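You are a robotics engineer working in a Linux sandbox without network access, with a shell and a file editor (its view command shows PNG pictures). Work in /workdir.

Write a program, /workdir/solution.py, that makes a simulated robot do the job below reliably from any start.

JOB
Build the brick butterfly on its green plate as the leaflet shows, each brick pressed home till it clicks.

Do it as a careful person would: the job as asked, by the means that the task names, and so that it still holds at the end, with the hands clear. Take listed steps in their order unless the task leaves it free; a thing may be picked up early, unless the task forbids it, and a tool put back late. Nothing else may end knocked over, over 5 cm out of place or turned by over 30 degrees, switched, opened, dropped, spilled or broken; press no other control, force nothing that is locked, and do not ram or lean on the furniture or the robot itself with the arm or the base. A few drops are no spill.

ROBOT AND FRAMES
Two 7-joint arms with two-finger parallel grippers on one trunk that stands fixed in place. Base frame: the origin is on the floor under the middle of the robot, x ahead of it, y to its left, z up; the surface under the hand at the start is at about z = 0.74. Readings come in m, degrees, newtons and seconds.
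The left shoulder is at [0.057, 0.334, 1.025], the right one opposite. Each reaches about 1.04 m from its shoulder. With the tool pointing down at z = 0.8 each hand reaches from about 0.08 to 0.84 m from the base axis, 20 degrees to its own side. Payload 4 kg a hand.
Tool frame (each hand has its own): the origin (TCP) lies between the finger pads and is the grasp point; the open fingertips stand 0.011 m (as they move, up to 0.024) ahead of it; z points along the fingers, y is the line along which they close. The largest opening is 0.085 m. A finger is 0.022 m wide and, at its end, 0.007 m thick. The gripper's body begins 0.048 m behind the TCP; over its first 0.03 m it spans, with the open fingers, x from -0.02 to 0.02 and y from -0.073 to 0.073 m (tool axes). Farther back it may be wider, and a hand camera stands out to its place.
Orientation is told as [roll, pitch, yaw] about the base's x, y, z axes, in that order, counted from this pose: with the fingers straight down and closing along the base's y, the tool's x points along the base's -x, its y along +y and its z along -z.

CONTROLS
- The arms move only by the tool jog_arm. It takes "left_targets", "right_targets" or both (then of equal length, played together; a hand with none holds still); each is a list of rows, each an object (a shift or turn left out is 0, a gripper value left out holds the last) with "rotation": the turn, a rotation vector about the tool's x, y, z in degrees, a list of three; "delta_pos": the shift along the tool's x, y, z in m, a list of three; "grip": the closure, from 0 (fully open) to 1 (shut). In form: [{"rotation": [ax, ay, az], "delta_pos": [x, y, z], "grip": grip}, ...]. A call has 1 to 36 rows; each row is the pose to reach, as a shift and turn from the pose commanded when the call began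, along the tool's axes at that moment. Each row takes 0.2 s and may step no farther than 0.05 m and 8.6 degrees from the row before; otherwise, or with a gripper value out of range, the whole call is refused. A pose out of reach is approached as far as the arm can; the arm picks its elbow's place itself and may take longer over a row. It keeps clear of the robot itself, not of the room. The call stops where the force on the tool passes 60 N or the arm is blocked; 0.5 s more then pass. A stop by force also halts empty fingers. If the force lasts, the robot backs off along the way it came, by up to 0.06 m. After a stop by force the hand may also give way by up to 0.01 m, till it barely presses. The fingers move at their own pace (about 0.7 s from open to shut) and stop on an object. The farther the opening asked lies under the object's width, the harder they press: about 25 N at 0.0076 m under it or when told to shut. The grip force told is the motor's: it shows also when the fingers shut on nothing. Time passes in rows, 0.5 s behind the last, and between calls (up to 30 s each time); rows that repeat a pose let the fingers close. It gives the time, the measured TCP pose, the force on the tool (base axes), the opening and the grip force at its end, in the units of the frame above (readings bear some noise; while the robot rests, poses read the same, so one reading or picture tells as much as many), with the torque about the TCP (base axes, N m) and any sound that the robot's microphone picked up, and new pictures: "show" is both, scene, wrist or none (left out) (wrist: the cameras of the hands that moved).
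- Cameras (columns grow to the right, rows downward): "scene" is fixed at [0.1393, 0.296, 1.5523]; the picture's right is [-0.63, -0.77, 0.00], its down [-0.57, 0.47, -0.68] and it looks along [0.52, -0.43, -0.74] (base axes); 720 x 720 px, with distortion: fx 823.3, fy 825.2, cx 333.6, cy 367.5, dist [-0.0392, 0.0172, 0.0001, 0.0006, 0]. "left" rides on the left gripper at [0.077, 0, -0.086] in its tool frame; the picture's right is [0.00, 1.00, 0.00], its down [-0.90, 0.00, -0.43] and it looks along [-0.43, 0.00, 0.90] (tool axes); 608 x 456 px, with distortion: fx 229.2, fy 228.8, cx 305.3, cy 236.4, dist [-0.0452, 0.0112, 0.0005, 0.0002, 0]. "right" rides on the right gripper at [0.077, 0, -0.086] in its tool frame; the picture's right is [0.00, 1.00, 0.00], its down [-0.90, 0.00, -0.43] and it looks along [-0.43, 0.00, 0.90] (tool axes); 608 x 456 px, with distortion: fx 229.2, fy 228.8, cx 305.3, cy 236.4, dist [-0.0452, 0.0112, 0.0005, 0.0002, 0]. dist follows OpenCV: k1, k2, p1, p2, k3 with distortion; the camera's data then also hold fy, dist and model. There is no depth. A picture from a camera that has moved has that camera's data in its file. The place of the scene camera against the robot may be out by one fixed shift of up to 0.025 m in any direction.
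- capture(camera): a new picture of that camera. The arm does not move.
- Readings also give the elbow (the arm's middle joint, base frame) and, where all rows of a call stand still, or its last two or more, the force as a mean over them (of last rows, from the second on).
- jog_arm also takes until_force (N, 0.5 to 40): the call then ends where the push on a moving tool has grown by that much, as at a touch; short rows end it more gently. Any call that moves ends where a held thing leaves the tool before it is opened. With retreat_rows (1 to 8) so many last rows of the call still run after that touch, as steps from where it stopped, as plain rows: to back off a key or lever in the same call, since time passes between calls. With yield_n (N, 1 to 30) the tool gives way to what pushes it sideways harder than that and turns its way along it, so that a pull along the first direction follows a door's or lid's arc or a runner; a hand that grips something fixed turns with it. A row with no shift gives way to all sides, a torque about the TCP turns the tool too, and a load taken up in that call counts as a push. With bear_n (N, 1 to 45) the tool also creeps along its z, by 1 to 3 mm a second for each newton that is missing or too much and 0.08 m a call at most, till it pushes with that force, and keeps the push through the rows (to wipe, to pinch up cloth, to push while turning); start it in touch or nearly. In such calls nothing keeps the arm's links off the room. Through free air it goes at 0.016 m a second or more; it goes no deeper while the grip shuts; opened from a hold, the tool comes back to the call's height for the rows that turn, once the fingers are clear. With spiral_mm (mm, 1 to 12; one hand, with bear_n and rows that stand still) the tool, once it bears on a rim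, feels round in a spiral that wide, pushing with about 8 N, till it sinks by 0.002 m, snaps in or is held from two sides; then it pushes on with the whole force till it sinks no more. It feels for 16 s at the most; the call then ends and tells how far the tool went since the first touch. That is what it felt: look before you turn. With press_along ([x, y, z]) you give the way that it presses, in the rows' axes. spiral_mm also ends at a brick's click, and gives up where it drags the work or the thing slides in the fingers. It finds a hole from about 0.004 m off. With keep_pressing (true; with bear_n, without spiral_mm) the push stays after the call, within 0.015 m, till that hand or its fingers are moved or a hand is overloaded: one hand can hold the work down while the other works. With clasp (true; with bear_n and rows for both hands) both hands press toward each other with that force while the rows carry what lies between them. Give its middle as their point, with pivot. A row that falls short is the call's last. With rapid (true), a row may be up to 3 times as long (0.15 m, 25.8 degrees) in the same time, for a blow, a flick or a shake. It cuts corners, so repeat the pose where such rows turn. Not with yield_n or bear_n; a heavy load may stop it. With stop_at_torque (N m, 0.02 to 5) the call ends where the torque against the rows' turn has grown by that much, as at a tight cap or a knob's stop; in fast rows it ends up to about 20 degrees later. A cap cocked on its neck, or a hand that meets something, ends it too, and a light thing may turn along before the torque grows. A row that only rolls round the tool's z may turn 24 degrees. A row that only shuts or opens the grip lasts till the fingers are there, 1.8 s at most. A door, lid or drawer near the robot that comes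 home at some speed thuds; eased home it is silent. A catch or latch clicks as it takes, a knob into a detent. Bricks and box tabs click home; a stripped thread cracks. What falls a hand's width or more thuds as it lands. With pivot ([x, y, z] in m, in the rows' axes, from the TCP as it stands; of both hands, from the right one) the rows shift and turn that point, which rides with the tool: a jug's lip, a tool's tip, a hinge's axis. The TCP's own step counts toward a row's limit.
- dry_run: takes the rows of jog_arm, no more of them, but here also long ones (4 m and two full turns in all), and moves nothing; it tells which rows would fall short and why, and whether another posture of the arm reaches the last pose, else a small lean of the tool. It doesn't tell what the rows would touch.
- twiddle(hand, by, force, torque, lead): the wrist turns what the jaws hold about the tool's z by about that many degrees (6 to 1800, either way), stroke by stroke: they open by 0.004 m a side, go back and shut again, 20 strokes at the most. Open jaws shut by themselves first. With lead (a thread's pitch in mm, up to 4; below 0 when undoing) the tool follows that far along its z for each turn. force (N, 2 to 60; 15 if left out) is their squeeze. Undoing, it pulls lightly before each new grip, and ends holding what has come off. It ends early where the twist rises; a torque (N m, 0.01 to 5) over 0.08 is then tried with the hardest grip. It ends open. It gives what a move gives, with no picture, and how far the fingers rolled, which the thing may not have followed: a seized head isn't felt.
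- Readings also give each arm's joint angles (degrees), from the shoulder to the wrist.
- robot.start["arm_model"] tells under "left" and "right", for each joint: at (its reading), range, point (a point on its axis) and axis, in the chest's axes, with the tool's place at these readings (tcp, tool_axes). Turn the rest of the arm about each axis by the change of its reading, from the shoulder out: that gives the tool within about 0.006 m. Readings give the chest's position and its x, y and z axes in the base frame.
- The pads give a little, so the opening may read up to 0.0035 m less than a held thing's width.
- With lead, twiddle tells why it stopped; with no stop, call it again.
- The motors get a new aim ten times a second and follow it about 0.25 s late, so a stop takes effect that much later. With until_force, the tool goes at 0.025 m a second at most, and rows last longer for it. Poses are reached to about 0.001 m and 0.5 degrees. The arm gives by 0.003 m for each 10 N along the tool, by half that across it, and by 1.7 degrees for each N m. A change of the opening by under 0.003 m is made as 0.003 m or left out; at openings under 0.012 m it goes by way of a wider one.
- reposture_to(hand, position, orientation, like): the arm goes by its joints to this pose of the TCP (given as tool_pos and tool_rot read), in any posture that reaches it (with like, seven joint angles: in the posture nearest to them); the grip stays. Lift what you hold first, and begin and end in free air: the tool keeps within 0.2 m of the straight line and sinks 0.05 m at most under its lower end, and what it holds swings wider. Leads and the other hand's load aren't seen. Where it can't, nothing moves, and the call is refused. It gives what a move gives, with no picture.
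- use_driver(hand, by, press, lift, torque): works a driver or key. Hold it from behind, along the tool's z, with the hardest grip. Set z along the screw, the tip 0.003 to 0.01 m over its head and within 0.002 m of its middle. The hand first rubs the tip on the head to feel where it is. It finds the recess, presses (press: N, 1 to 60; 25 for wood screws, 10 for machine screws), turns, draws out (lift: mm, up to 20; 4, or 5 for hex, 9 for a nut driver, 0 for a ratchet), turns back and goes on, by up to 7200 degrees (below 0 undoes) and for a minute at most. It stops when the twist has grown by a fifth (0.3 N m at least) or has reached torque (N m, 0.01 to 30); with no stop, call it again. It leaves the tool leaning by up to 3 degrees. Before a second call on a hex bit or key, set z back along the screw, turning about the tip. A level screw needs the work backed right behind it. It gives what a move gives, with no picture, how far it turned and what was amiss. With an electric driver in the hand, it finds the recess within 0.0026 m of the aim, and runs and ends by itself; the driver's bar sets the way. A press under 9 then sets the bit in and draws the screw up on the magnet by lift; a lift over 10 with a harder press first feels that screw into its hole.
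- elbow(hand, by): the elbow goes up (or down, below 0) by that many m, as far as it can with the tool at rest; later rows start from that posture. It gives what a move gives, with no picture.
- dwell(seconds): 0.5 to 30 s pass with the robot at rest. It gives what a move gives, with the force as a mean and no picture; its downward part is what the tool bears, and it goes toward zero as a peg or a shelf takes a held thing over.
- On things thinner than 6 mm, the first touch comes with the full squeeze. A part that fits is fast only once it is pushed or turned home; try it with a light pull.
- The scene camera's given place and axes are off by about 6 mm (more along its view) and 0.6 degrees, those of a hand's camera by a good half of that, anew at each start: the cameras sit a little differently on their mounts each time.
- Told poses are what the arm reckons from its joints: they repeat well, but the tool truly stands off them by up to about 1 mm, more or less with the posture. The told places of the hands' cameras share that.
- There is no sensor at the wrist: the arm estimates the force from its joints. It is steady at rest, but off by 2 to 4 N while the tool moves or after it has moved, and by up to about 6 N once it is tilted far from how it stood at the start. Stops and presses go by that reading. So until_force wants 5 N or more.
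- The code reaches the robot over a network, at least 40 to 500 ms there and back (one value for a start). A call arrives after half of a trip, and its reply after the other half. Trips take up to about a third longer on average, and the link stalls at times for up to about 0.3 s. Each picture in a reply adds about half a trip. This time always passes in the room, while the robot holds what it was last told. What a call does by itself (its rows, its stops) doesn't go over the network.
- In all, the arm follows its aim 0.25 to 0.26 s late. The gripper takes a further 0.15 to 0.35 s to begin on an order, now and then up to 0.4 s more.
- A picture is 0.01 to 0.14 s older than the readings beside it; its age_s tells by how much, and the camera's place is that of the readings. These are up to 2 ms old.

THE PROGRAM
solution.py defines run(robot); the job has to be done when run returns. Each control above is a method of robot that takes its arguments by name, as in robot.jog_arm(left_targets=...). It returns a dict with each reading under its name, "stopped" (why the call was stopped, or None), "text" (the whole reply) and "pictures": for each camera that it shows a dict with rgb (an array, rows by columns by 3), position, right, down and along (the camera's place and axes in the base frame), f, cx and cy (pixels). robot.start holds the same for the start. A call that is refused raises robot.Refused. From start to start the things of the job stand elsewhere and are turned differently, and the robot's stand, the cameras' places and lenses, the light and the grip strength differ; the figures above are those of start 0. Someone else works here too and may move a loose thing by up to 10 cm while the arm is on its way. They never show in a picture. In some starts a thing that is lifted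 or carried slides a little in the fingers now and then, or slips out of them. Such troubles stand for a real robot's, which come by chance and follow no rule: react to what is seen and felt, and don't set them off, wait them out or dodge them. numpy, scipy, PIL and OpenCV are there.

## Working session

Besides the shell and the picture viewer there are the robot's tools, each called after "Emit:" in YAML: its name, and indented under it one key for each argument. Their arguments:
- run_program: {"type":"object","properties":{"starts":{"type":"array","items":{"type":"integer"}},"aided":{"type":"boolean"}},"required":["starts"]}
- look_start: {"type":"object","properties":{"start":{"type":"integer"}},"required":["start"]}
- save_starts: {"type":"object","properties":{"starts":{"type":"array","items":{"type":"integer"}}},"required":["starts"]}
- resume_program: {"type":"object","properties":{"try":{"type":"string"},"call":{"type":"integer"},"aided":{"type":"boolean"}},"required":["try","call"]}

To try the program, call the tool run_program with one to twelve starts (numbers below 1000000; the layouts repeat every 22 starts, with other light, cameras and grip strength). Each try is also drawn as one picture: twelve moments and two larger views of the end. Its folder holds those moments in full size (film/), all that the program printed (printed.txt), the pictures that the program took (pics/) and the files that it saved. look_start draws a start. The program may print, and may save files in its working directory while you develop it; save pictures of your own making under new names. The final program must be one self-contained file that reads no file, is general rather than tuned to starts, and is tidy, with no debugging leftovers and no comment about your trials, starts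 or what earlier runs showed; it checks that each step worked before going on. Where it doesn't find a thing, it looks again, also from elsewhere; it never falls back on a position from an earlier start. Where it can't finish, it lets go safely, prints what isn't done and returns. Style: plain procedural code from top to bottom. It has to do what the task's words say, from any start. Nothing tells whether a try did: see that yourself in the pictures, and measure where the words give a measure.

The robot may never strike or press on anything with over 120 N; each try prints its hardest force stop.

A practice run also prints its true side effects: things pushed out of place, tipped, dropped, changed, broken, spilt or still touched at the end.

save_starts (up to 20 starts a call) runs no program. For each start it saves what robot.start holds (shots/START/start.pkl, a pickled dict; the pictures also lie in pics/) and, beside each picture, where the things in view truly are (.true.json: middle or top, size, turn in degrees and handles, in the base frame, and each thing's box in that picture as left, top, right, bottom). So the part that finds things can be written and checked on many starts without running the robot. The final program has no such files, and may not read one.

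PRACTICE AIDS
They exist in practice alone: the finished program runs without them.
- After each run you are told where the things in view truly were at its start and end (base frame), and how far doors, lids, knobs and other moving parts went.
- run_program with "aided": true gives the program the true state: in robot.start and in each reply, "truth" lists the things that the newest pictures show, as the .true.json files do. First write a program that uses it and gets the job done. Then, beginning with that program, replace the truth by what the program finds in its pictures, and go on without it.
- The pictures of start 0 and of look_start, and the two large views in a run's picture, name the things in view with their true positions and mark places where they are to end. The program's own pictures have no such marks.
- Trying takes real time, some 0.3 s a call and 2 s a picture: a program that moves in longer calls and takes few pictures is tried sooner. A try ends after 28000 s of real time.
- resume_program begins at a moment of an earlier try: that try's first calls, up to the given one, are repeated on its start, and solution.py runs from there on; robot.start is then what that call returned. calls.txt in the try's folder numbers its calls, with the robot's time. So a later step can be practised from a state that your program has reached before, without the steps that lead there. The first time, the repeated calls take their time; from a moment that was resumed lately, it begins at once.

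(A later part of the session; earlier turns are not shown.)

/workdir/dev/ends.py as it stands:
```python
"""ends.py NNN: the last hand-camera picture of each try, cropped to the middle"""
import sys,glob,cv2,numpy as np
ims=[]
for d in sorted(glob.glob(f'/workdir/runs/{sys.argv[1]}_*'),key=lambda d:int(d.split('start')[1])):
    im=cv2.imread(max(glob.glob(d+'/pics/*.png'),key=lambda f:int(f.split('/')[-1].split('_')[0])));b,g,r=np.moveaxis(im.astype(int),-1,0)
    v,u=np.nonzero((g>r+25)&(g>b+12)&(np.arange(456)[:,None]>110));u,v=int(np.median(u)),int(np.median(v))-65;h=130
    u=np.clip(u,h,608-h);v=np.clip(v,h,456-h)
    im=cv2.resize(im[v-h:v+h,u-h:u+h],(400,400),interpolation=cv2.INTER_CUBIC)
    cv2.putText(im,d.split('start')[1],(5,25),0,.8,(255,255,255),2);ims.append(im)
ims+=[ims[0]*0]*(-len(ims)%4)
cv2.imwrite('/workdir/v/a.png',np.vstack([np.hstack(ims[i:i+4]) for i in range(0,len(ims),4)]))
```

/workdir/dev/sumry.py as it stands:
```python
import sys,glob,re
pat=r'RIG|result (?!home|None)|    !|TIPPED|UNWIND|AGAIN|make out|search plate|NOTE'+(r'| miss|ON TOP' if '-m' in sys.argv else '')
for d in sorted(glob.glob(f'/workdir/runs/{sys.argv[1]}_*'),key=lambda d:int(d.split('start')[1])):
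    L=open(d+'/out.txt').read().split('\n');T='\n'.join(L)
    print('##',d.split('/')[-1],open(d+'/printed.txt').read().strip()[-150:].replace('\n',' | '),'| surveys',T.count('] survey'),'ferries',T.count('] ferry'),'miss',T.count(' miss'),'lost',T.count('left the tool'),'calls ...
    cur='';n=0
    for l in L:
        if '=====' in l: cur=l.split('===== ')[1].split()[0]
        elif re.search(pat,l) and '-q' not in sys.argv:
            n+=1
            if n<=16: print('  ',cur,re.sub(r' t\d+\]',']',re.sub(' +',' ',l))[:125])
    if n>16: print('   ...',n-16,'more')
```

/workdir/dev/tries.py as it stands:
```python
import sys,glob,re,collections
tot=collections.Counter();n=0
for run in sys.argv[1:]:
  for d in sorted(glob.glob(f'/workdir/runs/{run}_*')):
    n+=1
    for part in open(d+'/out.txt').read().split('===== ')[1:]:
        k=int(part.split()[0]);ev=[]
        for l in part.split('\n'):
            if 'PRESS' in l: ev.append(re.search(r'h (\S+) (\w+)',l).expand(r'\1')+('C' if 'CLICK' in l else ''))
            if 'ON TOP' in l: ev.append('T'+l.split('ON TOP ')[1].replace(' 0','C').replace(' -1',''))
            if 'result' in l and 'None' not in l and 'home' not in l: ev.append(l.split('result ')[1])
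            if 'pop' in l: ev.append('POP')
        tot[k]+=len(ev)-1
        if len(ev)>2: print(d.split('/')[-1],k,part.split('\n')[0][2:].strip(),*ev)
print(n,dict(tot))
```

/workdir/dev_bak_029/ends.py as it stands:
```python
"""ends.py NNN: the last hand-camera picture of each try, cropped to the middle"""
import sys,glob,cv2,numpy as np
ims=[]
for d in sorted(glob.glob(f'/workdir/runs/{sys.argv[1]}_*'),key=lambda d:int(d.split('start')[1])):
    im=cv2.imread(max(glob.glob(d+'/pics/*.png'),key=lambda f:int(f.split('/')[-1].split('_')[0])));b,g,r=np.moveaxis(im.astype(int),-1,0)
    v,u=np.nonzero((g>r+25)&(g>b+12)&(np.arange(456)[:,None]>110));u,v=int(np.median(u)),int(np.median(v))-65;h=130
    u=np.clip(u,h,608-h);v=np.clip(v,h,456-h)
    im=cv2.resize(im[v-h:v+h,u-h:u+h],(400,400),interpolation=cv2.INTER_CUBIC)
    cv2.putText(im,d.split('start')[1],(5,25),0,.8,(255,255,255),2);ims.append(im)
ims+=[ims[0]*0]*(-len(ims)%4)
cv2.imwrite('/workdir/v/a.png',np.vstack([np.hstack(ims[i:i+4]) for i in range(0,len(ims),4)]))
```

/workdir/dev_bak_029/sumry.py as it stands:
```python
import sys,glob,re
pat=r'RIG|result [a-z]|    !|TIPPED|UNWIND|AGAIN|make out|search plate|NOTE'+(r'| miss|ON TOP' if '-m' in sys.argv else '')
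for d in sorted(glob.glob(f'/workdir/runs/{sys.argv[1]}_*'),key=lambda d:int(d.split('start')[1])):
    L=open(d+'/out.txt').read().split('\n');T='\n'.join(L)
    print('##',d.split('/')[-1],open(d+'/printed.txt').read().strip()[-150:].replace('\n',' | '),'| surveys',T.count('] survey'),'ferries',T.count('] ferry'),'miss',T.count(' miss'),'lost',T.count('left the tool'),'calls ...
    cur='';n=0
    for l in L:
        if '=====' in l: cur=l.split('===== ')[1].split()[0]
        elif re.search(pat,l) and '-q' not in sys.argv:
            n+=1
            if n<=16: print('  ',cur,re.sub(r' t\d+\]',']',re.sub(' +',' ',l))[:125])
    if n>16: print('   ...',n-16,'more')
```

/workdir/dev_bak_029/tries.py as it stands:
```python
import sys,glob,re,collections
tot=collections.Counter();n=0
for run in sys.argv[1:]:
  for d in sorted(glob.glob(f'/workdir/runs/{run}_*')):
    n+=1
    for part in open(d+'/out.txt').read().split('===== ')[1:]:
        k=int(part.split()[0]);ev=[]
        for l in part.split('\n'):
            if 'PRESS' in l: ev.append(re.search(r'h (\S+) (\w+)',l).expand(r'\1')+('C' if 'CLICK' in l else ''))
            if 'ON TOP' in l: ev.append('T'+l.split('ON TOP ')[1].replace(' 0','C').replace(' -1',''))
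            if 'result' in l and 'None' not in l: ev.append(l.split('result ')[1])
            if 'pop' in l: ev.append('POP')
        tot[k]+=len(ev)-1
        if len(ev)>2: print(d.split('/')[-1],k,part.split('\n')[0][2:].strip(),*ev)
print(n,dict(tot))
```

```bash
cd /workdir; python dev/tries.py 036 | cut -c1-260; python dev/sumry.py 036 | cut -c1-130 | head -70; python dev/ends.py 036
```

```text
036_start113 10 pink 2x2 4.3 4.1 -0.2C
036_start116 12 black slope lost 0.7C POP T-1.2C
036_start116 14 black 2x2 4.7 3.7 0.1C
036_start119 19 red round 4.3 4.3 3.9 4.1 3.9 3.9 -0.2C
12 {0: 0, 1: 1, 2: 3, 3: 1, 4: 3, 5: 3, 6: 1, 7: 2, 8: 1, 9: 3, 10: 4, 11: 0, 12: 7, 13: 2, 14: 2, 15: 2, 16: 3, 17: 2, 18: 3, 19: 9}
## 036_start111 The butterfly is built. | surveys 2 ferries 10 miss 0 lost 0 calls [634 t1310
   8 [279] make out orange
   17 [548] result askew
## 036_start112 The butterfly is built. | surveys 2 ferries 9 miss 3 lost 0 calls [629 t1279
   0 [66] make out black
## 036_start113 The butterfly is built. | surveys 3 ferries 12 miss 4 lost 1 calls [731 t1372
   2 [109] make out purple
   4 [189] result askew
   5 [231] ! right stopped in row 14 (right hand): the held thing left the tool; the commanded pose is now the measured one off 22
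   5 [234] result lost
   5 [267] search plate [ 672.45 -380.02 746.8 ] 0.86
## 036_start114 The butterfly is built. | surveys 2 ferries 8 miss 1 lost 1 calls [659 t1254
   1 [90] ! right stopped in row 11 (right hand): the held thing left the tool; the commanded pose is now the measured one off 257
   1 [93] result lost
   1 [126] search plate [ 633.39 -488.35 765.1 ] 0.56
   7 [296] result askew
   8 [329] result askew
   10 [384] result askew
## 036_start115 The butterfly is built. | surveys 1 ferries 10 miss 1 lost 0 calls [600 t1210
   19 [575] result askew
## 036_start116 The butterfly is built. | surveys 3 ferries 12 miss 3 lost 2 calls [745 t1429
   2 [131] result askew
   9 [339] ! right stopped in row 4 (right hand): the held thing left the tool; the commanded pose is now the measured one off 424
   9 [342] result lost
   9 [375] search plate [ 671.84 -246.38 785.8 ] 0.05
   12 [458] ! right stopped in row 10 (right hand): the held thing left the tool; the commanded pose is now the measured one off 1
   12 [461] result lost
   12 [494] search plate [ 702.49 -261.08 800.8 ] 0.05
   12 [514] ! right heard: pop off 0.2
## 036_start117 The butterfly is built. | surveys 2 ferries 9 miss 4 lost 1 calls [651 t1321
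   7 [286] ! right stopped in row 22 (right hand): the held thing left the tool; the commanded pose is now the measured one off 0.
   7 [323] search plate [ 688.29 -215.45 758.7 ] 0.03
## 036_start118 The butterfly is built. | surveys 2 ferries 8 miss 5 lost 1 calls [671 t1264
   9 [310] ! right stopped in row 16 (right hand): the held thing left the tool; the commanded pose is now the measured one off 86
   9 [313] result lost
   9 [346] search plate [ 570.7 -221.41 761.8 ] 0.15
   14 [491] UNWIND right [39.3, 66.7, 98.2, 27.2, 93.9, -114.1, -174.9]
## 036_start119 The butterfly is built. | surveys 1 ferries 11 miss 6 lost 0 calls [675 t1263
   5 [217] result askew
## 036_start120 The butterfly is built. | surveys 1 ferries 12 miss 1 lost 0 calls [623 t1220
   1 [99] make out black | slope [ 696. -409. 751.] up [0.01 0.01 1. ] sc 29.9 sh 0.71 | slope [ 696. -409. 751.] up [0.01 0.01 1.
   1 [117] UNWIND right [19.9, 38.0, 31.4, 64.6, 161.2, -82.1, -111.0]
   16 [544] ! right heard: click, pop, click off 1.5
## 036_start121 The butterfly is built. | surveys 3 ferries 9 miss 2 lost 1 calls [691 t1358
   4 [165] make out orange
   4 [199] result askew
   12 [419] ! right stopped in row 9 (right hand): the held thing left the tool; the commanded pose is now the measured one off 17
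   12 [422] result lost
   12 [455] search plate [ 562.63 -203.83 816.1 ] 0.12
## 036_start122 The butterfly is built. | surveys 2 ferries 8 miss 2 lost 0 calls [657 t1282
   7 [266] make out purple
   12 [435] result askew
   17 [569] result askew
```

View /workdir/v/a.png

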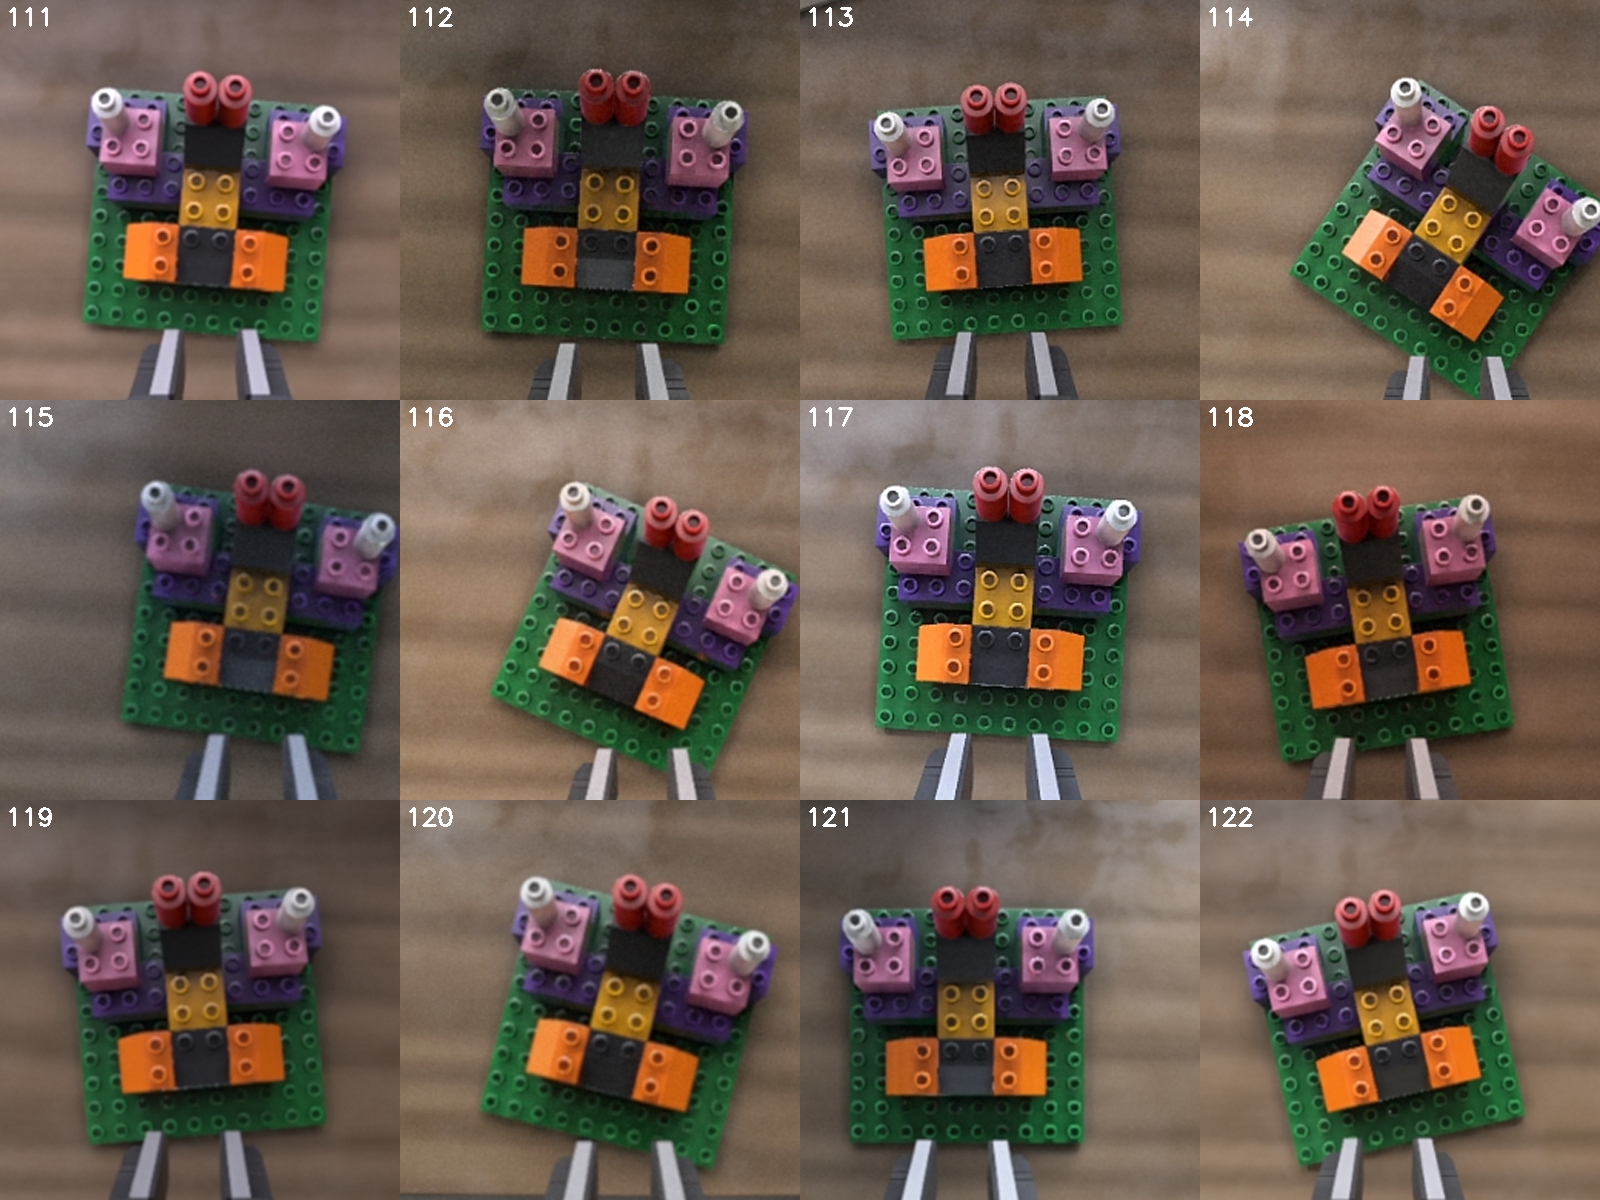

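```bash
cd /workdir && awk '/===== 13 /,/===== 15 /' runs/036_start115/out.txt | grep -E "=====|stage|PRESS|ON TOP|!" | cut -c1-110; echo; awk '/===== 19 /,0' runs/036_start119/out.txt | grep -E "=====|PRESS|ON TOP|!|held free" | sed 's/.*firm/firm/' | cut -c1-90 | awk 'NR<3 || /PRESS/ || NR%3==0'
```

```text
[408 t846] ===== 13 yellow 2x2
[422 t871]     stage 2 h 4.2 F [-1.1 -0.7  6.7] xy [0.16 0.72] r 0.62 -1
[423 t873]     stage 12 h 4.0 F [-2.6  0.3 16. ] xy [0.26 0.82] r 0.62 -1
[424 t875]     stage 18 h 3.8 F [-3.  -0.1 20.1] xy [0.26 1.02] r 0.62 -1
[425 t877]   PRESS 2x2 [0. 0.] off [0.47 0.8 ] h 3.8 miss
[433 t886]     stage 2 h 3.1 F [-0.4  0.5  5.7] xy [-0.04  0.36] r 0.62 -1
[434 t888]     stage 12 h 0.0 F [-1.1 -0.2 12.4] xy [-0.14  0.46] r 0.62 0
[435 t890]   PRESS 2x2 [0. 0.] off [-0.42  0.51] h 0.0 CLICK
[439 t896] ===== 14 black 2x2
[465 t959]     stage 2 h 3.4 F [-1.1  0.1  7.6] xy [-0.35 -0.19] r 0.65 -1
[466 t961]     stage 12 h 0.2 F [ 0.4 -0.7 11.3] xy [-0.35 -0.29] r 0.65 0
[467 t962]   PRESS 2x2 [0. 0.] off [-0.3  -0.14] h 0.2 CLICK
[471 t969] ===== 15 white round

[577 t1115] ===== 19 red round
firm [-0.35  0.37 32.02] [-0.02 -0.02 -0.  ] 0.40
firm [ 0.38 -0.07 32.01] [ 0.01  0.01 -0.  ] 0.33
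[606 t1178]   PRESS round [0. 0.] off [-0.   -0.16] h 4.3 miss
firm [-0.35 -0.17 32.3 ] [ 0.01  0.01 -0.  ] 0.40
[617 t1191]   PRESS round [0. 0.] off [0.08 0.09] h 4.3 miss
firm [-0.37 -0.04 32.6 ] [ 0.01 -0.01 -0.  ] 0.38
[628 t1204]   PRESS round [-0.7  0. ] off [-0.5  -0.08] h 3.9 miss
firm [-0.11 -0.12 32.5 ] [ 0.01  0.01 -0.  ] 0.40
[639 t1218]   PRESS round [0.7 0. ] off [ 0.42 -0.05] h 4.1 miss
firm [-0.29 -0.23 32.59] [ 0.01  0.02 -0.  ] 0.45
[650 t1231]   PRESS round [0. 0.] off [0.45 0.27] h 3.9 miss
firm [-0.09  0.12 32.52] [-0.   -0.01 -0.  ] 0.40
[661 t1244]   PRESS round [0.  0.6] off [-0.26 -0.56] h 3.9 miss
firm [-0.2 -0.2 32.4] [ 0.01  0.01 -0.  ] 0.40
[671 t1256]   PRESS round [ 0.  -0.6] off [0.15 0.63] h -0.2 CLICK
```

```bash
cd /workdir; cat dev/b_rig.py; grep -h "left the tool" runs/02[459]_*/out.txt runs/03[56]_*/out.txt | wc -l; for f in runs/02[459]_*/out.txt runs/03[56]_*/out.txt; do awk '/=====/{k=$4" "$6} /left the tool/{print k}' $f; done | sort -n | uniq -c | tr '\n' ';'
```

```text
# practice rig: now and then lets a carried brick fall, to exercise the recovery
real_travel=travel
RIG=SimpleNamespace(rng=None,done=set())
def travel(s,hand,goal,opening=None):
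    if s.held is not None and not s.held.brick.tipped:
        if RIG.rng is None:
            RIG.rng=np.random.default_rng(int(s.shoulder['left'][2]*1e6+s.front*1e4+s.span[0]*1e5)%100000+SEED)
            RIG.when=set(RIG.rng.choice(20,NDROP,replace=False))
        n=len(s.built)
        if n in RIG.when and n not in RIG.done and norm(goal[:2,3]-s.plate[:2,3])<.1:
            RIG.done.add(n);r=route_to(s,hand,goal,.021)
            d=np.array([norm(T[:2,3]-s.plate[:2,3]) for T in r]);near=np.nonzero(d<.125)[0]
            k=RIG.rng.choice(near) if RIG.rng.random()<.55 else RIG.rng.integers(1,len(r))
            k=max(k,1);move(s,hand,*r[:k],step=.022,rest=0)
            if holding(s,s.held) and s.held.brick.kind!='round' and d[k]>.125:
                T=raised(s.aim[hand],.02);T=hand_pose(*T[:3,3],easy_heading(s,hand,T[:3,3],45),45);move(s,hand,T,step=.022)
            say('RIG DROP',n,'d %.0f'%(d[k]*1000),show(s.aim[hand]))
            move(s,hand,frame(r[k][:3,3]-r[k-1][:3,3])@s.aim[hand],step=.004,opening=s.held.width+.012);set_fingers(s,hand,0)
            return False
    return real_travel(s,hand,goal,opening)
SEED,NDROP=0,3
38
      3 1 2x3;      2 2 2x3;      4 3 2x3;      1 4 2x2;      4 5 2x2;      1 6 2x3;      1 7 2x3;      2 8 slope;      3 9 slope;      1 10 2x2;      3 12 slope;      3 14 2x2;      2 16 round;      1 17 slope;      4 18 round;      3 19 round;
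```

```bash
cd /workdir && sed -i 's/^SEED,NDROP=0,3/SEED,NDROP=7,3/' dev/b_rig.py && python dev/build.py with b_rig.py
```

```text
1841 lines
```

Emit:
run_program:
  starts: [100,104,105,107,112,115,119,120]

```text
start 100: the program ran to its end; ended at 769 s after 409 calls; force stops 0; side effects: none; picture: runs/037_start100/film.png
truly, at the start (base frame, m): green base plate middle [0.702, -0.341, 0.745], turned -168.0 degrees; black two-by-three brick middle [0.784, -0.103, 0.752], turned -110.0 degrees; black two-by-three brick middle [0.811, -0.62, 0.752], turned 53.0 degrees; purple two-by-three brick middle [0.55, -0.062, 0.752], turned -31.0 degrees; purple two-by-three brick middle [0.709, -0.05, 0.752], turned -27.0 degrees; orange two-by-two brick middle [0.893, -0.479, 0.752], turned -132.0 degrees; orange two-by-two brick middle [0.55, -0.321, 0.752], turned -131.0 degrees; purple two-by-three brick middle [0.59, -0.491, 0.752], turned -7.0 degrees; purple two-by-three brick middle [0.549, 0.027, 0.752], turned 80.0 degrees; orange two-by-two sloped brick middle [0.693, -0.48, 0.752], turned 63.0 degrees; orange two-by-two sloped brick middle [0.737, -0.177, 0.752], turned 109.0 degrees; pink two-by-two brick middle [0.702, -0.555, 0.752], turned -107.0 degrees; pink two-by-two brick middle [0.784, 0.067, 0.752], turned 34.0 degrees; black two-by-two sloped brick middle [0.578, -0.682, 0.752], turned -179.0 degrees; yellow two-by-two brick middle [0.536, -0.417, 0.752], turned 99.0 degrees; black two-by-two brick middle [0.687, 0.042, 0.752], turned -122.0 degrees
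truly, at the end (base frame, m): green base plate middle [0.684, -0.341, 0.745], turned -168.0 degrees; black two-by-three brick middle [0.707, -0.336, 0.758], turned 12.0 degrees; black two-by-three brick middle [0.66, -0.346, 0.758], turned -168.0 degrees; purple two-by-three brick middle [0.708, -0.376, 0.758], turned -78.0 degrees; purple two-by-three brick middle [0.743, -0.385, 0.758], turned -78.0 degrees; orange two-by-two brick middle [0.659, -0.379, 0.758], turned -168.0 degrees; orange two-by-two brick middle [0.646, -0.316, 0.758], turned -168.0 degrees; purple two-by-three brick middle [0.691, -0.298, 0.758], turned -78.0 degrees; purple two-by-three brick middle [0.719, -0.276, 0.758], turned 102.0 degrees; orange two-by-two sloped brick middle [0.646, -0.316, 0.777], turned 102.0 degrees; orange two-by-two sloped brick middle [0.659, -0.379, 0.777], turned -78.0 degrees; pink two-by-two brick middle [0.701, -0.349, 0.782], turned -85.0 degrees; pink two-by-two brick middle [0.784, 0.067, 0.752], turned 34.0 degrees; black two-by-two sloped brick middle [0.578, -0.682, 0.752], turned -179.0 degrees; yellow two-by-two brick middle [0.536, -0.417, 0.752], turned 99.0 degrees; black two-by-two brick middle [0.687, 0.042, 0.752], turned -122.0 degrees
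Not done: 10 bricks are still missing, because the plate or a brick can't be found.

start 104: the program ran to its end; ended at 2034 s after 965 calls; force stops 0; side effects: none; picture: runs/037_start104/film.png
truly, at the start (base frame, m): green base plate middle [0.703, -0.26, 0.745], turned 91.0 degrees; black two-by-three brick middle [0.71, -0.01, 0.752], turned -47.0 degrees; black two-by-three brick middle [0.615, -0.553, 0.752], turned 68.0 degrees; purple two-by-three brick middle [0.549, -0.232, 0.752], turned 161.0 degrees; purple two-by-three brick middle [0.625, 0.11, 0.752], turned -28.0 degrees; orange two-by-two brick middle [0.659, -0.426, 0.752], turned -94.0 degrees; orange two-by-two brick middle [0.602, -0.445, 0.752], turned -123.0 degrees; purple two-by-three brick middle [0.564, -0.304, 0.752], turned 21.0 degrees; purple two-by-three brick middle [0.579, 0.024, 0.752], turned -19.0 degrees; orange two-by-two sloped brick middle [0.658, -0.733, 0.752], turned -134.0 degrees; orange two-by-two sloped brick middle [0.792, 0.014, 0.752], turned -145.0 degrees; pink two-by-two brick middle [0.536, -0.429, 0.752], turned -126.0 degrees; pink two-by-two brick middle [0.648, -0.073, 0.752], turned 177.0 degrees; black two-by-two sloped brick middle [0.743, -0.381, 0.752], turned -175.0 degrees; yellow two-by-two brick middle [0.725, -0.134, 0.752], turned 64.0 degrees; black two-by-two brick middle [0.593, -0.108, 0.752], turned -29.0 degrees
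truly, at the end (base frame, m): green base plate middle [0.685, -0.25, 0.745], turned 89.0 degrees; black two-by-three brick middle [0.661, -0.25, 0.758], turned -1.0 degrees; black two-by-three brick middle [0.709, -0.251, 0.758], turned -1.0 degrees; purple two-by-three brick middle [0.702, -0.211, 0.758], turned -91.0 degrees; purple two-by-three brick middle [0.732, -0.307, 0.758], turned -91.0 degrees; orange two-by-two brick middle [0.653, -0.282, 0.758], turned -1.0 degrees; orange two-by-two brick middle [0.654, -0.218, 0.758], turned -91.0 degrees; purple two-by-three brick middle [0.701, -0.291, 0.758], turned 89.0 degrees; purple two-by-three brick middle [0.734, -0.195, 0.758], turned -91.0 degrees; orange two-by-two sloped brick middle [0.654, -0.218, 0.777], turned 89.0 degrees; orange two-by-two sloped brick middle [0.653, -0.282, 0.777], turned -91.0 degrees; pink two-by-two brick middle [0.718, -0.203, 0.777], turned -91.0 degrees; pink two-by-two brick middle [0.716, -0.299, 0.777], turned 179.0 degrees; black two-by-two sloped brick middle [0.717, -0.251, 0.797], turned 179.0 degrees; yellow two-by-two brick middle [0.685, -0.25, 0.777], turned -1.0 degrees; black two-by-two brick middle [0.717, -0.251, 0.777], turned -91.0 degrees
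The butterfly is built.

start 105: the program ran to its end; ended at 1757 s after 884 calls; force stops 0; side effects: none; picture: runs/037_start105/film.png
truly, at the start (base frame, m): green base plate middle [0.711, -0.201, 0.745], turned 167.0 degrees; black two-by-three brick middle [0.813, 0.065, 0.752], turned 132.0 degrees; black two-by-three brick middle [0.574, -0.336, 0.752], turned 157.0 degrees; purple two-by-three brick middle [0.645, -0.027, 0.752], turned -126.0 degrees; purple two-by-three brick middle [0.741, 0.118, 0.752], turned -43.0 degrees; orange two-by-two brick middle [0.554, -0.678, 0.752], turned 61.0 degrees; orange two-by-two brick middle [0.786, -0.547, 0.752], turned 49.0 degrees; purple two-by-three brick middle [0.57, -0.424, 0.752], turned 148.0 degrees; purple two-by-three brick middle [0.655, 0.078, 0.752], turned -117.0 degrees; orange two-by-two sloped brick middle [0.652, -0.514, 0.752], turned 14.0 degrees; orange two-by-two sloped brick middle [0.569, 0.032, 0.752], turned -88.0 degrees; pink two-by-two brick middle [0.852, -0.517, 0.752], turned 76.0 degrees; pink two-by-two brick middle [0.604, 0.282, 0.752], turned 142.0 degrees; black two-by-two sloped brick middle [0.666, -0.42, 0.752], turned -129.0 degrees; yellow two-by-two brick middle [0.568, -0.555, 0.752], turned 107.0 degrees; black two-by-two brick middle [0.76, -0.061, 0.752], turned 32.0 degrees
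truly, at the end (base frame, m): green base plate middle [0.662, -0.199, 0.745], turned 167.0 degrees; black two-by-three brick middle [0.639, -0.194, 0.758], turned 167.0 degrees; black two-by-three brick middle [0.685, -0.204, 0.758], turned 167.0 degrees; purple two-by-three brick middle [0.669, -0.242, 0.758], turned -103.0 degrees; purple two-by-three brick middle [0.696, -0.264, 0.758], turned -103.0 degrees; orange two-by-two brick middle [0.638, -0.161, 0.758], turned 167.0 degrees; orange two-by-two brick middle [0.624, -0.223, 0.758], turned 77.0 degrees; purple two-by-three brick middle [0.686, -0.164, 0.758], turned -103.0 degrees; purple two-by-three brick middle [0.721, -0.155, 0.758], turned -103.0 degrees; orange two-by-two sloped brick middle [0.638, -0.161, 0.777], turned 77.0 degrees; orange two-by-two sloped brick middle [0.624, -0.223, 0.777], turned -103.0 degrees; pink two-by-two brick middle [0.704, -0.159, 0.777], turned 77.0 degrees; pink two-by-two brick middle [0.683, -0.253, 0.777], turned 77.0 degrees; black two-by-two sloped brick middle [0.631, -0.192, 0.777], turned 167.0 degrees; yellow two-by-two brick middle [0.662, -0.199, 0.777], turned -103.0 degrees; black two-by-two brick middle [0.693, -0.206, 0.777], turned -13.0 degrees
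The butterfly is built.

start 107: the program ran to its end; ended at 1855 s after 924 calls; force stops 1, the hardest at 60 N; side effects: none; picture: runs/037_start107/film.png
truly, at the start (base frame, m): green base plate middle [0.703, -0.122, 0.745], turned -170.0 degrees; black two-by-three brick middle [0.616, 0.151, 0.752], turned 106.0 degrees; black two-by-three brick middle [0.729, -0.351, 0.752], turned 129.0 degrees; purple two-by-three brick middle [0.73, 0.11, 0.752], turned -113.0 degrees; purple two-by-three brick middle [0.636, 0.023, 0.752], turned 162.0 degrees; orange two-by-two brick middle [0.784, -0.253, 0.752], turned 161.0 degrees; orange two-by-two brick middle [0.664, -0.295, 0.752], turned 23.0 degrees; purple two-by-three brick middle [0.57, -0.035, 0.752], turned 80.0 degrees; purple two-by-three brick middle [0.845, 0.246, 0.752], turned -44.0 degrees; orange two-by-two sloped brick middle [0.568, -0.195, 0.752], turned -35.0 degrees; orange two-by-two sloped brick middle [0.831, 0.009, 0.752], turned -26.0 degrees; pink two-by-two brick middle [0.644, -0.38, 0.752], turned -100.0 degrees; pink two-by-two brick middle [0.775, 0.407, 0.752], turned 30.0 degrees; black two-by-two sloped brick middle [0.559, -0.511, 0.752], turned 6.0 degrees; yellow two-by-two brick middle [0.594, -0.614, 0.752], turned -170.0 degrees; black two-by-two brick middle [0.572, 0.268, 0.752], turned 55.0 degrees
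truly, at the end (base frame, m): green base plate middle [0.666, -0.144, 0.745], turned -169.0 degrees; black two-by-three brick middle [0.642, -0.149, 0.758], turned -169.0 degrees; purple two-by-three brick middle [0.703, -0.08, 0.758], turned -79.0 degrees; purple two-by-three brick middle [0.689, -0.181, 0.758], turned -79.0 degrees; orange two-by-two brick middle [0.64, -0.182, 0.758], turned -79.0 degrees; orange two-by-two brick middle [0.628, -0.119, 0.758], turned 101.0 degrees; purple two-by-three brick middle [0.674, -0.102, 0.758], turned 101.0 degrees; purple two-by-three brick middle [0.723, -0.191, 0.758], turned -79.0 degrees; orange two-by-two sloped brick middle [0.628, -0.119, 0.777], turned 101.0 degrees; orange two-by-two sloped brick middle [0.64, -0.182, 0.777], turned -79.0 degrees; pink two-by-two brick middle [0.688, -0.091, 0.777], turned -79.0 degrees; pink two-by-two brick middle [0.706, -0.186, 0.777], turned 11.0 degrees; black two-by-two sloped brick middle [0.697, -0.138, 0.797], turned -169.0 degrees; yellow two-by-two brick middle [0.666, -0.144, 0.777], turned 11.0 degrees; black two-by-two brick middle [0.697, -0.138, 0.777], turned 11.0 degrees; white round brick middle [0.715, -0.192, 0.797], turned 152.0 degrees
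The butterfly is built.

start 112: the program ran to its end; ended at 1753 s after 844 calls; force stops 0; side effects: none; picture: runs/037_start112/film.png
truly, at the start (base frame, m): green base plate middle [0.702, -0.218, 0.745], turned 88.0 degrees; black two-by-three brick middle [0.684, 0.296, 0.752], turned -11.0 degrees; black two-by-three brick middle [0.593, -0.343, 0.752], turned -172.0 degrees; purple two-by-three brick middle [0.631, -0.081, 0.752], turned 115.0 degrees; purple two-by-three brick middle [0.826, 0.133, 0.752], turned 176.0 degrees; orange two-by-two brick middle [0.535, -0.298, 0.752], turned -179.0 degrees; orange two-by-two brick middle [0.699, -0.468, 0.752], turned -57.0 degrees; purple two-by-three brick middle [0.792, -0.466, 0.752], turned -93.0 degrees; purple two-by-three brick middle [0.622, 0.008, 0.752], turned -129.0 degrees; orange two-by-two sloped brick middle [0.57, -0.239, 0.752], turned 129.0 degrees; orange two-by-two sloped brick middle [0.519, 0.288, 0.752], turned 105.0 degrees; pink two-by-two brick middle [0.549, -0.416, 0.752], turned -111.0 degrees; pink two-by-two brick middle [0.55, -0.138, 0.752], turned 113.0 degrees; black two-by-two sloped brick middle [0.609, -0.503, 0.752], turned 175.0 degrees; yellow two-by-two brick middle [0.845, -0.333, 0.752], turned 65.0 degrees; black two-by-two brick middle [0.836, -0.135, 0.752], turned 57.0 degrees
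truly, at the end (base frame, m): green base plate middle [0.672, -0.219, 0.745], turned 88.0 degrees; black two-by-three brick middle [0.648, -0.218, 0.758], turned 178.0 degrees; orange two-by-two brick middle [0.641, -0.186, 0.758], turned -92.0 degrees; orange two-by-two brick middle [0.638, -0.25, 0.758], turned 88.0 degrees; purple two-by-three brick middle [0.722, -0.165, 0.758], turned -92.0 degrees; purple two-by-three brick middle [0.689, -0.18, 0.758], turned -92.0 degrees; orange two-by-two sloped brick middle [0.641, -0.186, 0.777], turned 88.0 degrees; orange two-by-two sloped brick middle [0.639, -0.25, 0.777], turned -92.0 degrees; pink two-by-two brick middle [0.706, -0.173, 0.777], turned 88.0 degrees; black two-by-two sloped brick middle [0.64, -0.218, 0.777], turned 178.0 degrees; black two-by-two brick middle [0.704, -0.221, 0.777], turned -2.0 degrees; white round brick middle [0.714, -0.165, 0.797], turned -88.0 degrees; red round brick middle [0.711, -0.229, 0.816], turned 53.0 degrees
The butterfly is built.

start 115: the program ran to its end; ended at 1673 s after 835 calls; force stops 0; side effects: none; picture: runs/037_start115/film.png
truly, at the start (base frame, m): green base plate middle [0.759, -0.181, 0.745], turned 171.0 degrees; black two-by-three brick middle [0.706, 0.036, 0.752], turned -180.0 degrees; black two-by-three brick middle [0.832, -0.425, 0.752], turned 88.0 degrees; purple two-by-three brick middle [0.671, 0.178, 0.752], turned -79.0 degrees; purple two-by-three brick middle [0.737, 0.277, 0.752], turned -127.0 degrees; orange two-by-two brick middle [0.659, -0.673, 0.752], turned 109.0 degrees; orange two-by-two brick middle [0.788, -0.354, 0.752], turned -133.0 degrees; purple two-by-three brick middle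 [0.721, -0.583, 0.752], turned 97.0 degrees; purple two-by-three brick middle [0.561, 0.049, 0.752], turned 54.0 degrees; orange two-by-two sloped brick middle [0.64, -0.486, 0.752], turned -171.0 degrees; orange two-by-two sloped brick middle [0.686, -0.034, 0.752], turned 58.0 degrees; pink two-by-two brick middle [0.603, -0.327, 0.752], turned 90.0 degrees; pink two-by-two brick middle [0.609, 0.144, 0.752], turned -81.0 degrees; black two-by-two sloped brick middle [0.554, -0.227, 0.752], turned -177.0 degrees; yellow two-by-two brick middle [0.58, -0.165, 0.752], turned 113.0 degrees; black two-by-two brick middle [0.807, 0.079, 0.752], turned 35.0 degrees
truly, at the end (base frame, m): green base plate middle [0.671, -0.218, 0.745], turned 171.0 degrees; black two-by-three brick middle [0.647, -0.214, 0.758], turned 171.0 degrees; purple two-by-three brick middle [0.727, -0.169, 0.758], turned -99.0 degrees; orange two-by-two brick middle [0.644, -0.181, 0.758], turned 171.0 degrees; orange two-by-two brick middle [0.634, -0.244, 0.758], turned -99.0 degrees; purple two-by-three brick middle [0.681, -0.26, 0.758], turned -99.0 degrees; purple two-by-three brick middle [0.693, -0.18, 0.758], turned 81.0 degrees; orange two-by-two sloped brick middle [0.644, -0.181, 0.777], turned 81.0 degrees; orange two-by-two sloped brick middle [0.634, -0.244, 0.777], turned -99.0 degrees; pink two-by-two brick middle [0.71, -0.175, 0.777], turned -99.0 degrees; pink two-by-two brick middle [0.695, -0.27, 0.777], turned 171.0 degrees; black two-by-two sloped brick middle [0.639, -0.213, 0.777], turned 171.0 degrees; yellow two-by-two brick middle [0.671, -0.218, 0.777], turned 81.0 degrees; black two-by-two brick middle [0.703, -0.222, 0.777], turned -9.0 degrees; white round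 brick middle [0.719, -0.168, 0.797], turned -33.0 degrees; white round brick middle [0.702, -0.279, 0.797], turned -153.0 degrees
The butterfly is built.

start 119: the program ran to its end; ended at 1496 s after 788 calls; force stops 0; side effects: none; picture: runs/037_start119/film.png
truly, at the start (base frame, m): green base plate middle [0.747, -0.193, 0.745], turned 94.0 degrees; black two-by-three brick middle [0.78, 0.254, 0.752], turned 23.0 degrees; black two-by-three brick middle [0.6, -0.432, 0.752], turned -16.0 degrees; purple two-by-three brick middle [0.56, -0.191, 0.752], turned -179.0 degrees; purple two-by-three brick middle [0.843, 0.146, 0.752], turned 148.0 degrees; orange two-by-two brick middle [0.814, -0.366, 0.752], turned -50.0 degrees; orange two-by-two brick middle [0.729, -0.605, 0.752], turned -114.0 degrees; purple two-by-three brick middle [0.598, -0.5, 0.752], turned 19.0 degrees; purple two-by-three brick middle [0.714, 0.171, 0.752], turned -107.0 degrees; orange two-by-two sloped brick middle [0.584, -0.251, 0.752], turned 65.0 degrees; orange two-by-two sloped brick middle [0.742, 0.088, 0.752], turned 164.0 degrees; pink two-by-two brick middle [0.724, -0.378, 0.752], turned -117.0 degrees; pink two-by-two brick middle [0.587, 0.177, 0.752], turned 172.0 degrees; black two-by-two sloped brick middle [0.698, -0.437, 0.752], turned 170.0 degrees; yellow two-by-two brick middle [0.573, -0.575, 0.752], turned 82.0 degrees; black two-by-two brick middle [0.583, 0.096, 0.752], turned 85.0 degrees
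truly, at the end (base frame, m): green base plate middle [0.687, -0.253, 0.745], turned 95.0 degrees; black two-by-three brick middle [0.663, -0.255, 0.758], turned 5.0 degrees; purple two-by-three brick middle [0.7, -0.212, 0.758], turned -85.0 degrees; purple two-by-three brick middle [0.74, -0.304, 0.758], turned 95.0 degrees; orange two-by-two brick middle [0.653, -0.224, 0.758], turned 5.0 degrees; purple two-by-three brick middle [0.707, -0.291, 0.758], turned -85.0 degrees; purple two-by-three brick middle [0.73, -0.193, 0.758], turned -85.0 degrees; orange two-by-two sloped brick middle [0.653, -0.224, 0.777], turned 95.0 degrees; orange two-by-two sloped brick middle [0.658, -0.288, 0.777], turned -85.0 degrees; pink two-by-two brick middle [0.715, -0.202, 0.777], turned -85.0 degrees; pink two-by-two brick middle [0.723, -0.298, 0.777], turned 95.0 degrees; black two-by-two sloped brick middle [0.655, -0.256, 0.777], turned -175.0 degrees; yellow two-by-two brick middle [0.687, -0.253, 0.777], turned 95.0 degrees; black two-by-two brick middle [0.719, -0.25, 0.777], turned 5.0 degrees; white round brick middle [0.722, -0.193, 0.797], turned -25.0 degrees; white round brick middle [0.732, -0.305, 0.797], turned -93.0 degrees
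The butterfly is built.

start 120: the program ran to its end; ended at 1985 s after 1020 calls; force stops 0; side effects: none; picture: runs/037_start120/film.png
truly, at the start (base frame, m): green base plate middle [0.743, -0.084, 0.745], turned -106.0 degrees; black two-by-three brick middle [0.855, 0.069, 0.752], turned 24.0 degrees; black two-by-three brick middle [0.619, -0.271, 0.752], turned -95.0 degrees; purple two-by-three brick middle [0.556, 0.101, 0.752], turned 71.0 degrees; purple two-by-three brick middle [0.847, 0.208, 0.752], turned -15.0 degrees; orange two-by-two brick middle [0.68, -0.552, 0.752], turned -142.0 degrees; orange two-by-two brick middle [0.877, -0.269, 0.752], turned 0.0 degrees; purple two-by-three brick middle [0.774, -0.425, 0.752], turned 11.0 degrees; purple two-by-three brick middle [0.709, 0.094, 0.752], turned 68.0 degrees; orange two-by-two sloped brick middle [0.605, -0.072, 0.752], turned 175.0 degrees; orange two-by-two sloped brick middle [0.756, 0.302, 0.752], turned -71.0 degrees; pink two-by-two brick middle [0.682, -0.49, 0.752], turned -45.0 degrees; pink two-by-two brick middle [0.575, 0.194, 0.752], turned 80.0 degrees; black two-by-two sloped brick middle [0.522, -0.316, 0.752], turned 169.0 degrees; yellow two-by-two brick middle [0.711, -0.281, 0.752], turned -87.0 degrees; black two-by-two brick middle [0.655, 0.311, 0.752], turned 126.0 degrees
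truly, at the end (base frame, m): green base plate middle [0.615, -0.081, 0.745], turned -106.0 degrees; black two-by-three brick middle [0.592, -0.074, 0.758], turned -16.0 degrees; purple two-by-three brick middle [0.642, -0.047, 0.758], turned 74.0 degrees; purple two-by-three brick middle [0.646, -0.148, 0.758], turned -106.0 degrees; orange two-by-two brick middle [0.593, -0.041, 0.758], turned -106.0 degrees; orange two-by-two brick middle [0.576, -0.103, 0.758], turned -16.0 degrees; purple two-by-three brick middle [0.62, -0.124, 0.758], turned 74.0 degrees; purple two-by-three brick middle [0.677, -0.04, 0.758], turned 74.0 degrees; orange two-by-two sloped brick middle [0.593, -0.041, 0.777], turned 74.0 degrees; orange two-by-two sloped brick middle [0.576, -0.103, 0.777], turned -106.0 degrees; pink two-by-two brick middle [0.659, -0.043, 0.777], turned -16.0 degrees; pink two-by-two brick middle [0.633, -0.136, 0.777], turned -16.0 degrees; black two-by-two sloped brick middle [0.585, -0.072, 0.777], turned 164.0 degrees; yellow two-by-two brick middle [0.615, -0.081, 0.777], turned -106.0 degrees; black two-by-two brick middle [0.646, -0.09, 0.777], turned -16.0 degrees; white round brick middle [0.669, -0.038, 0.797], turned 180.0 degrees
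The butterfly is built.
```

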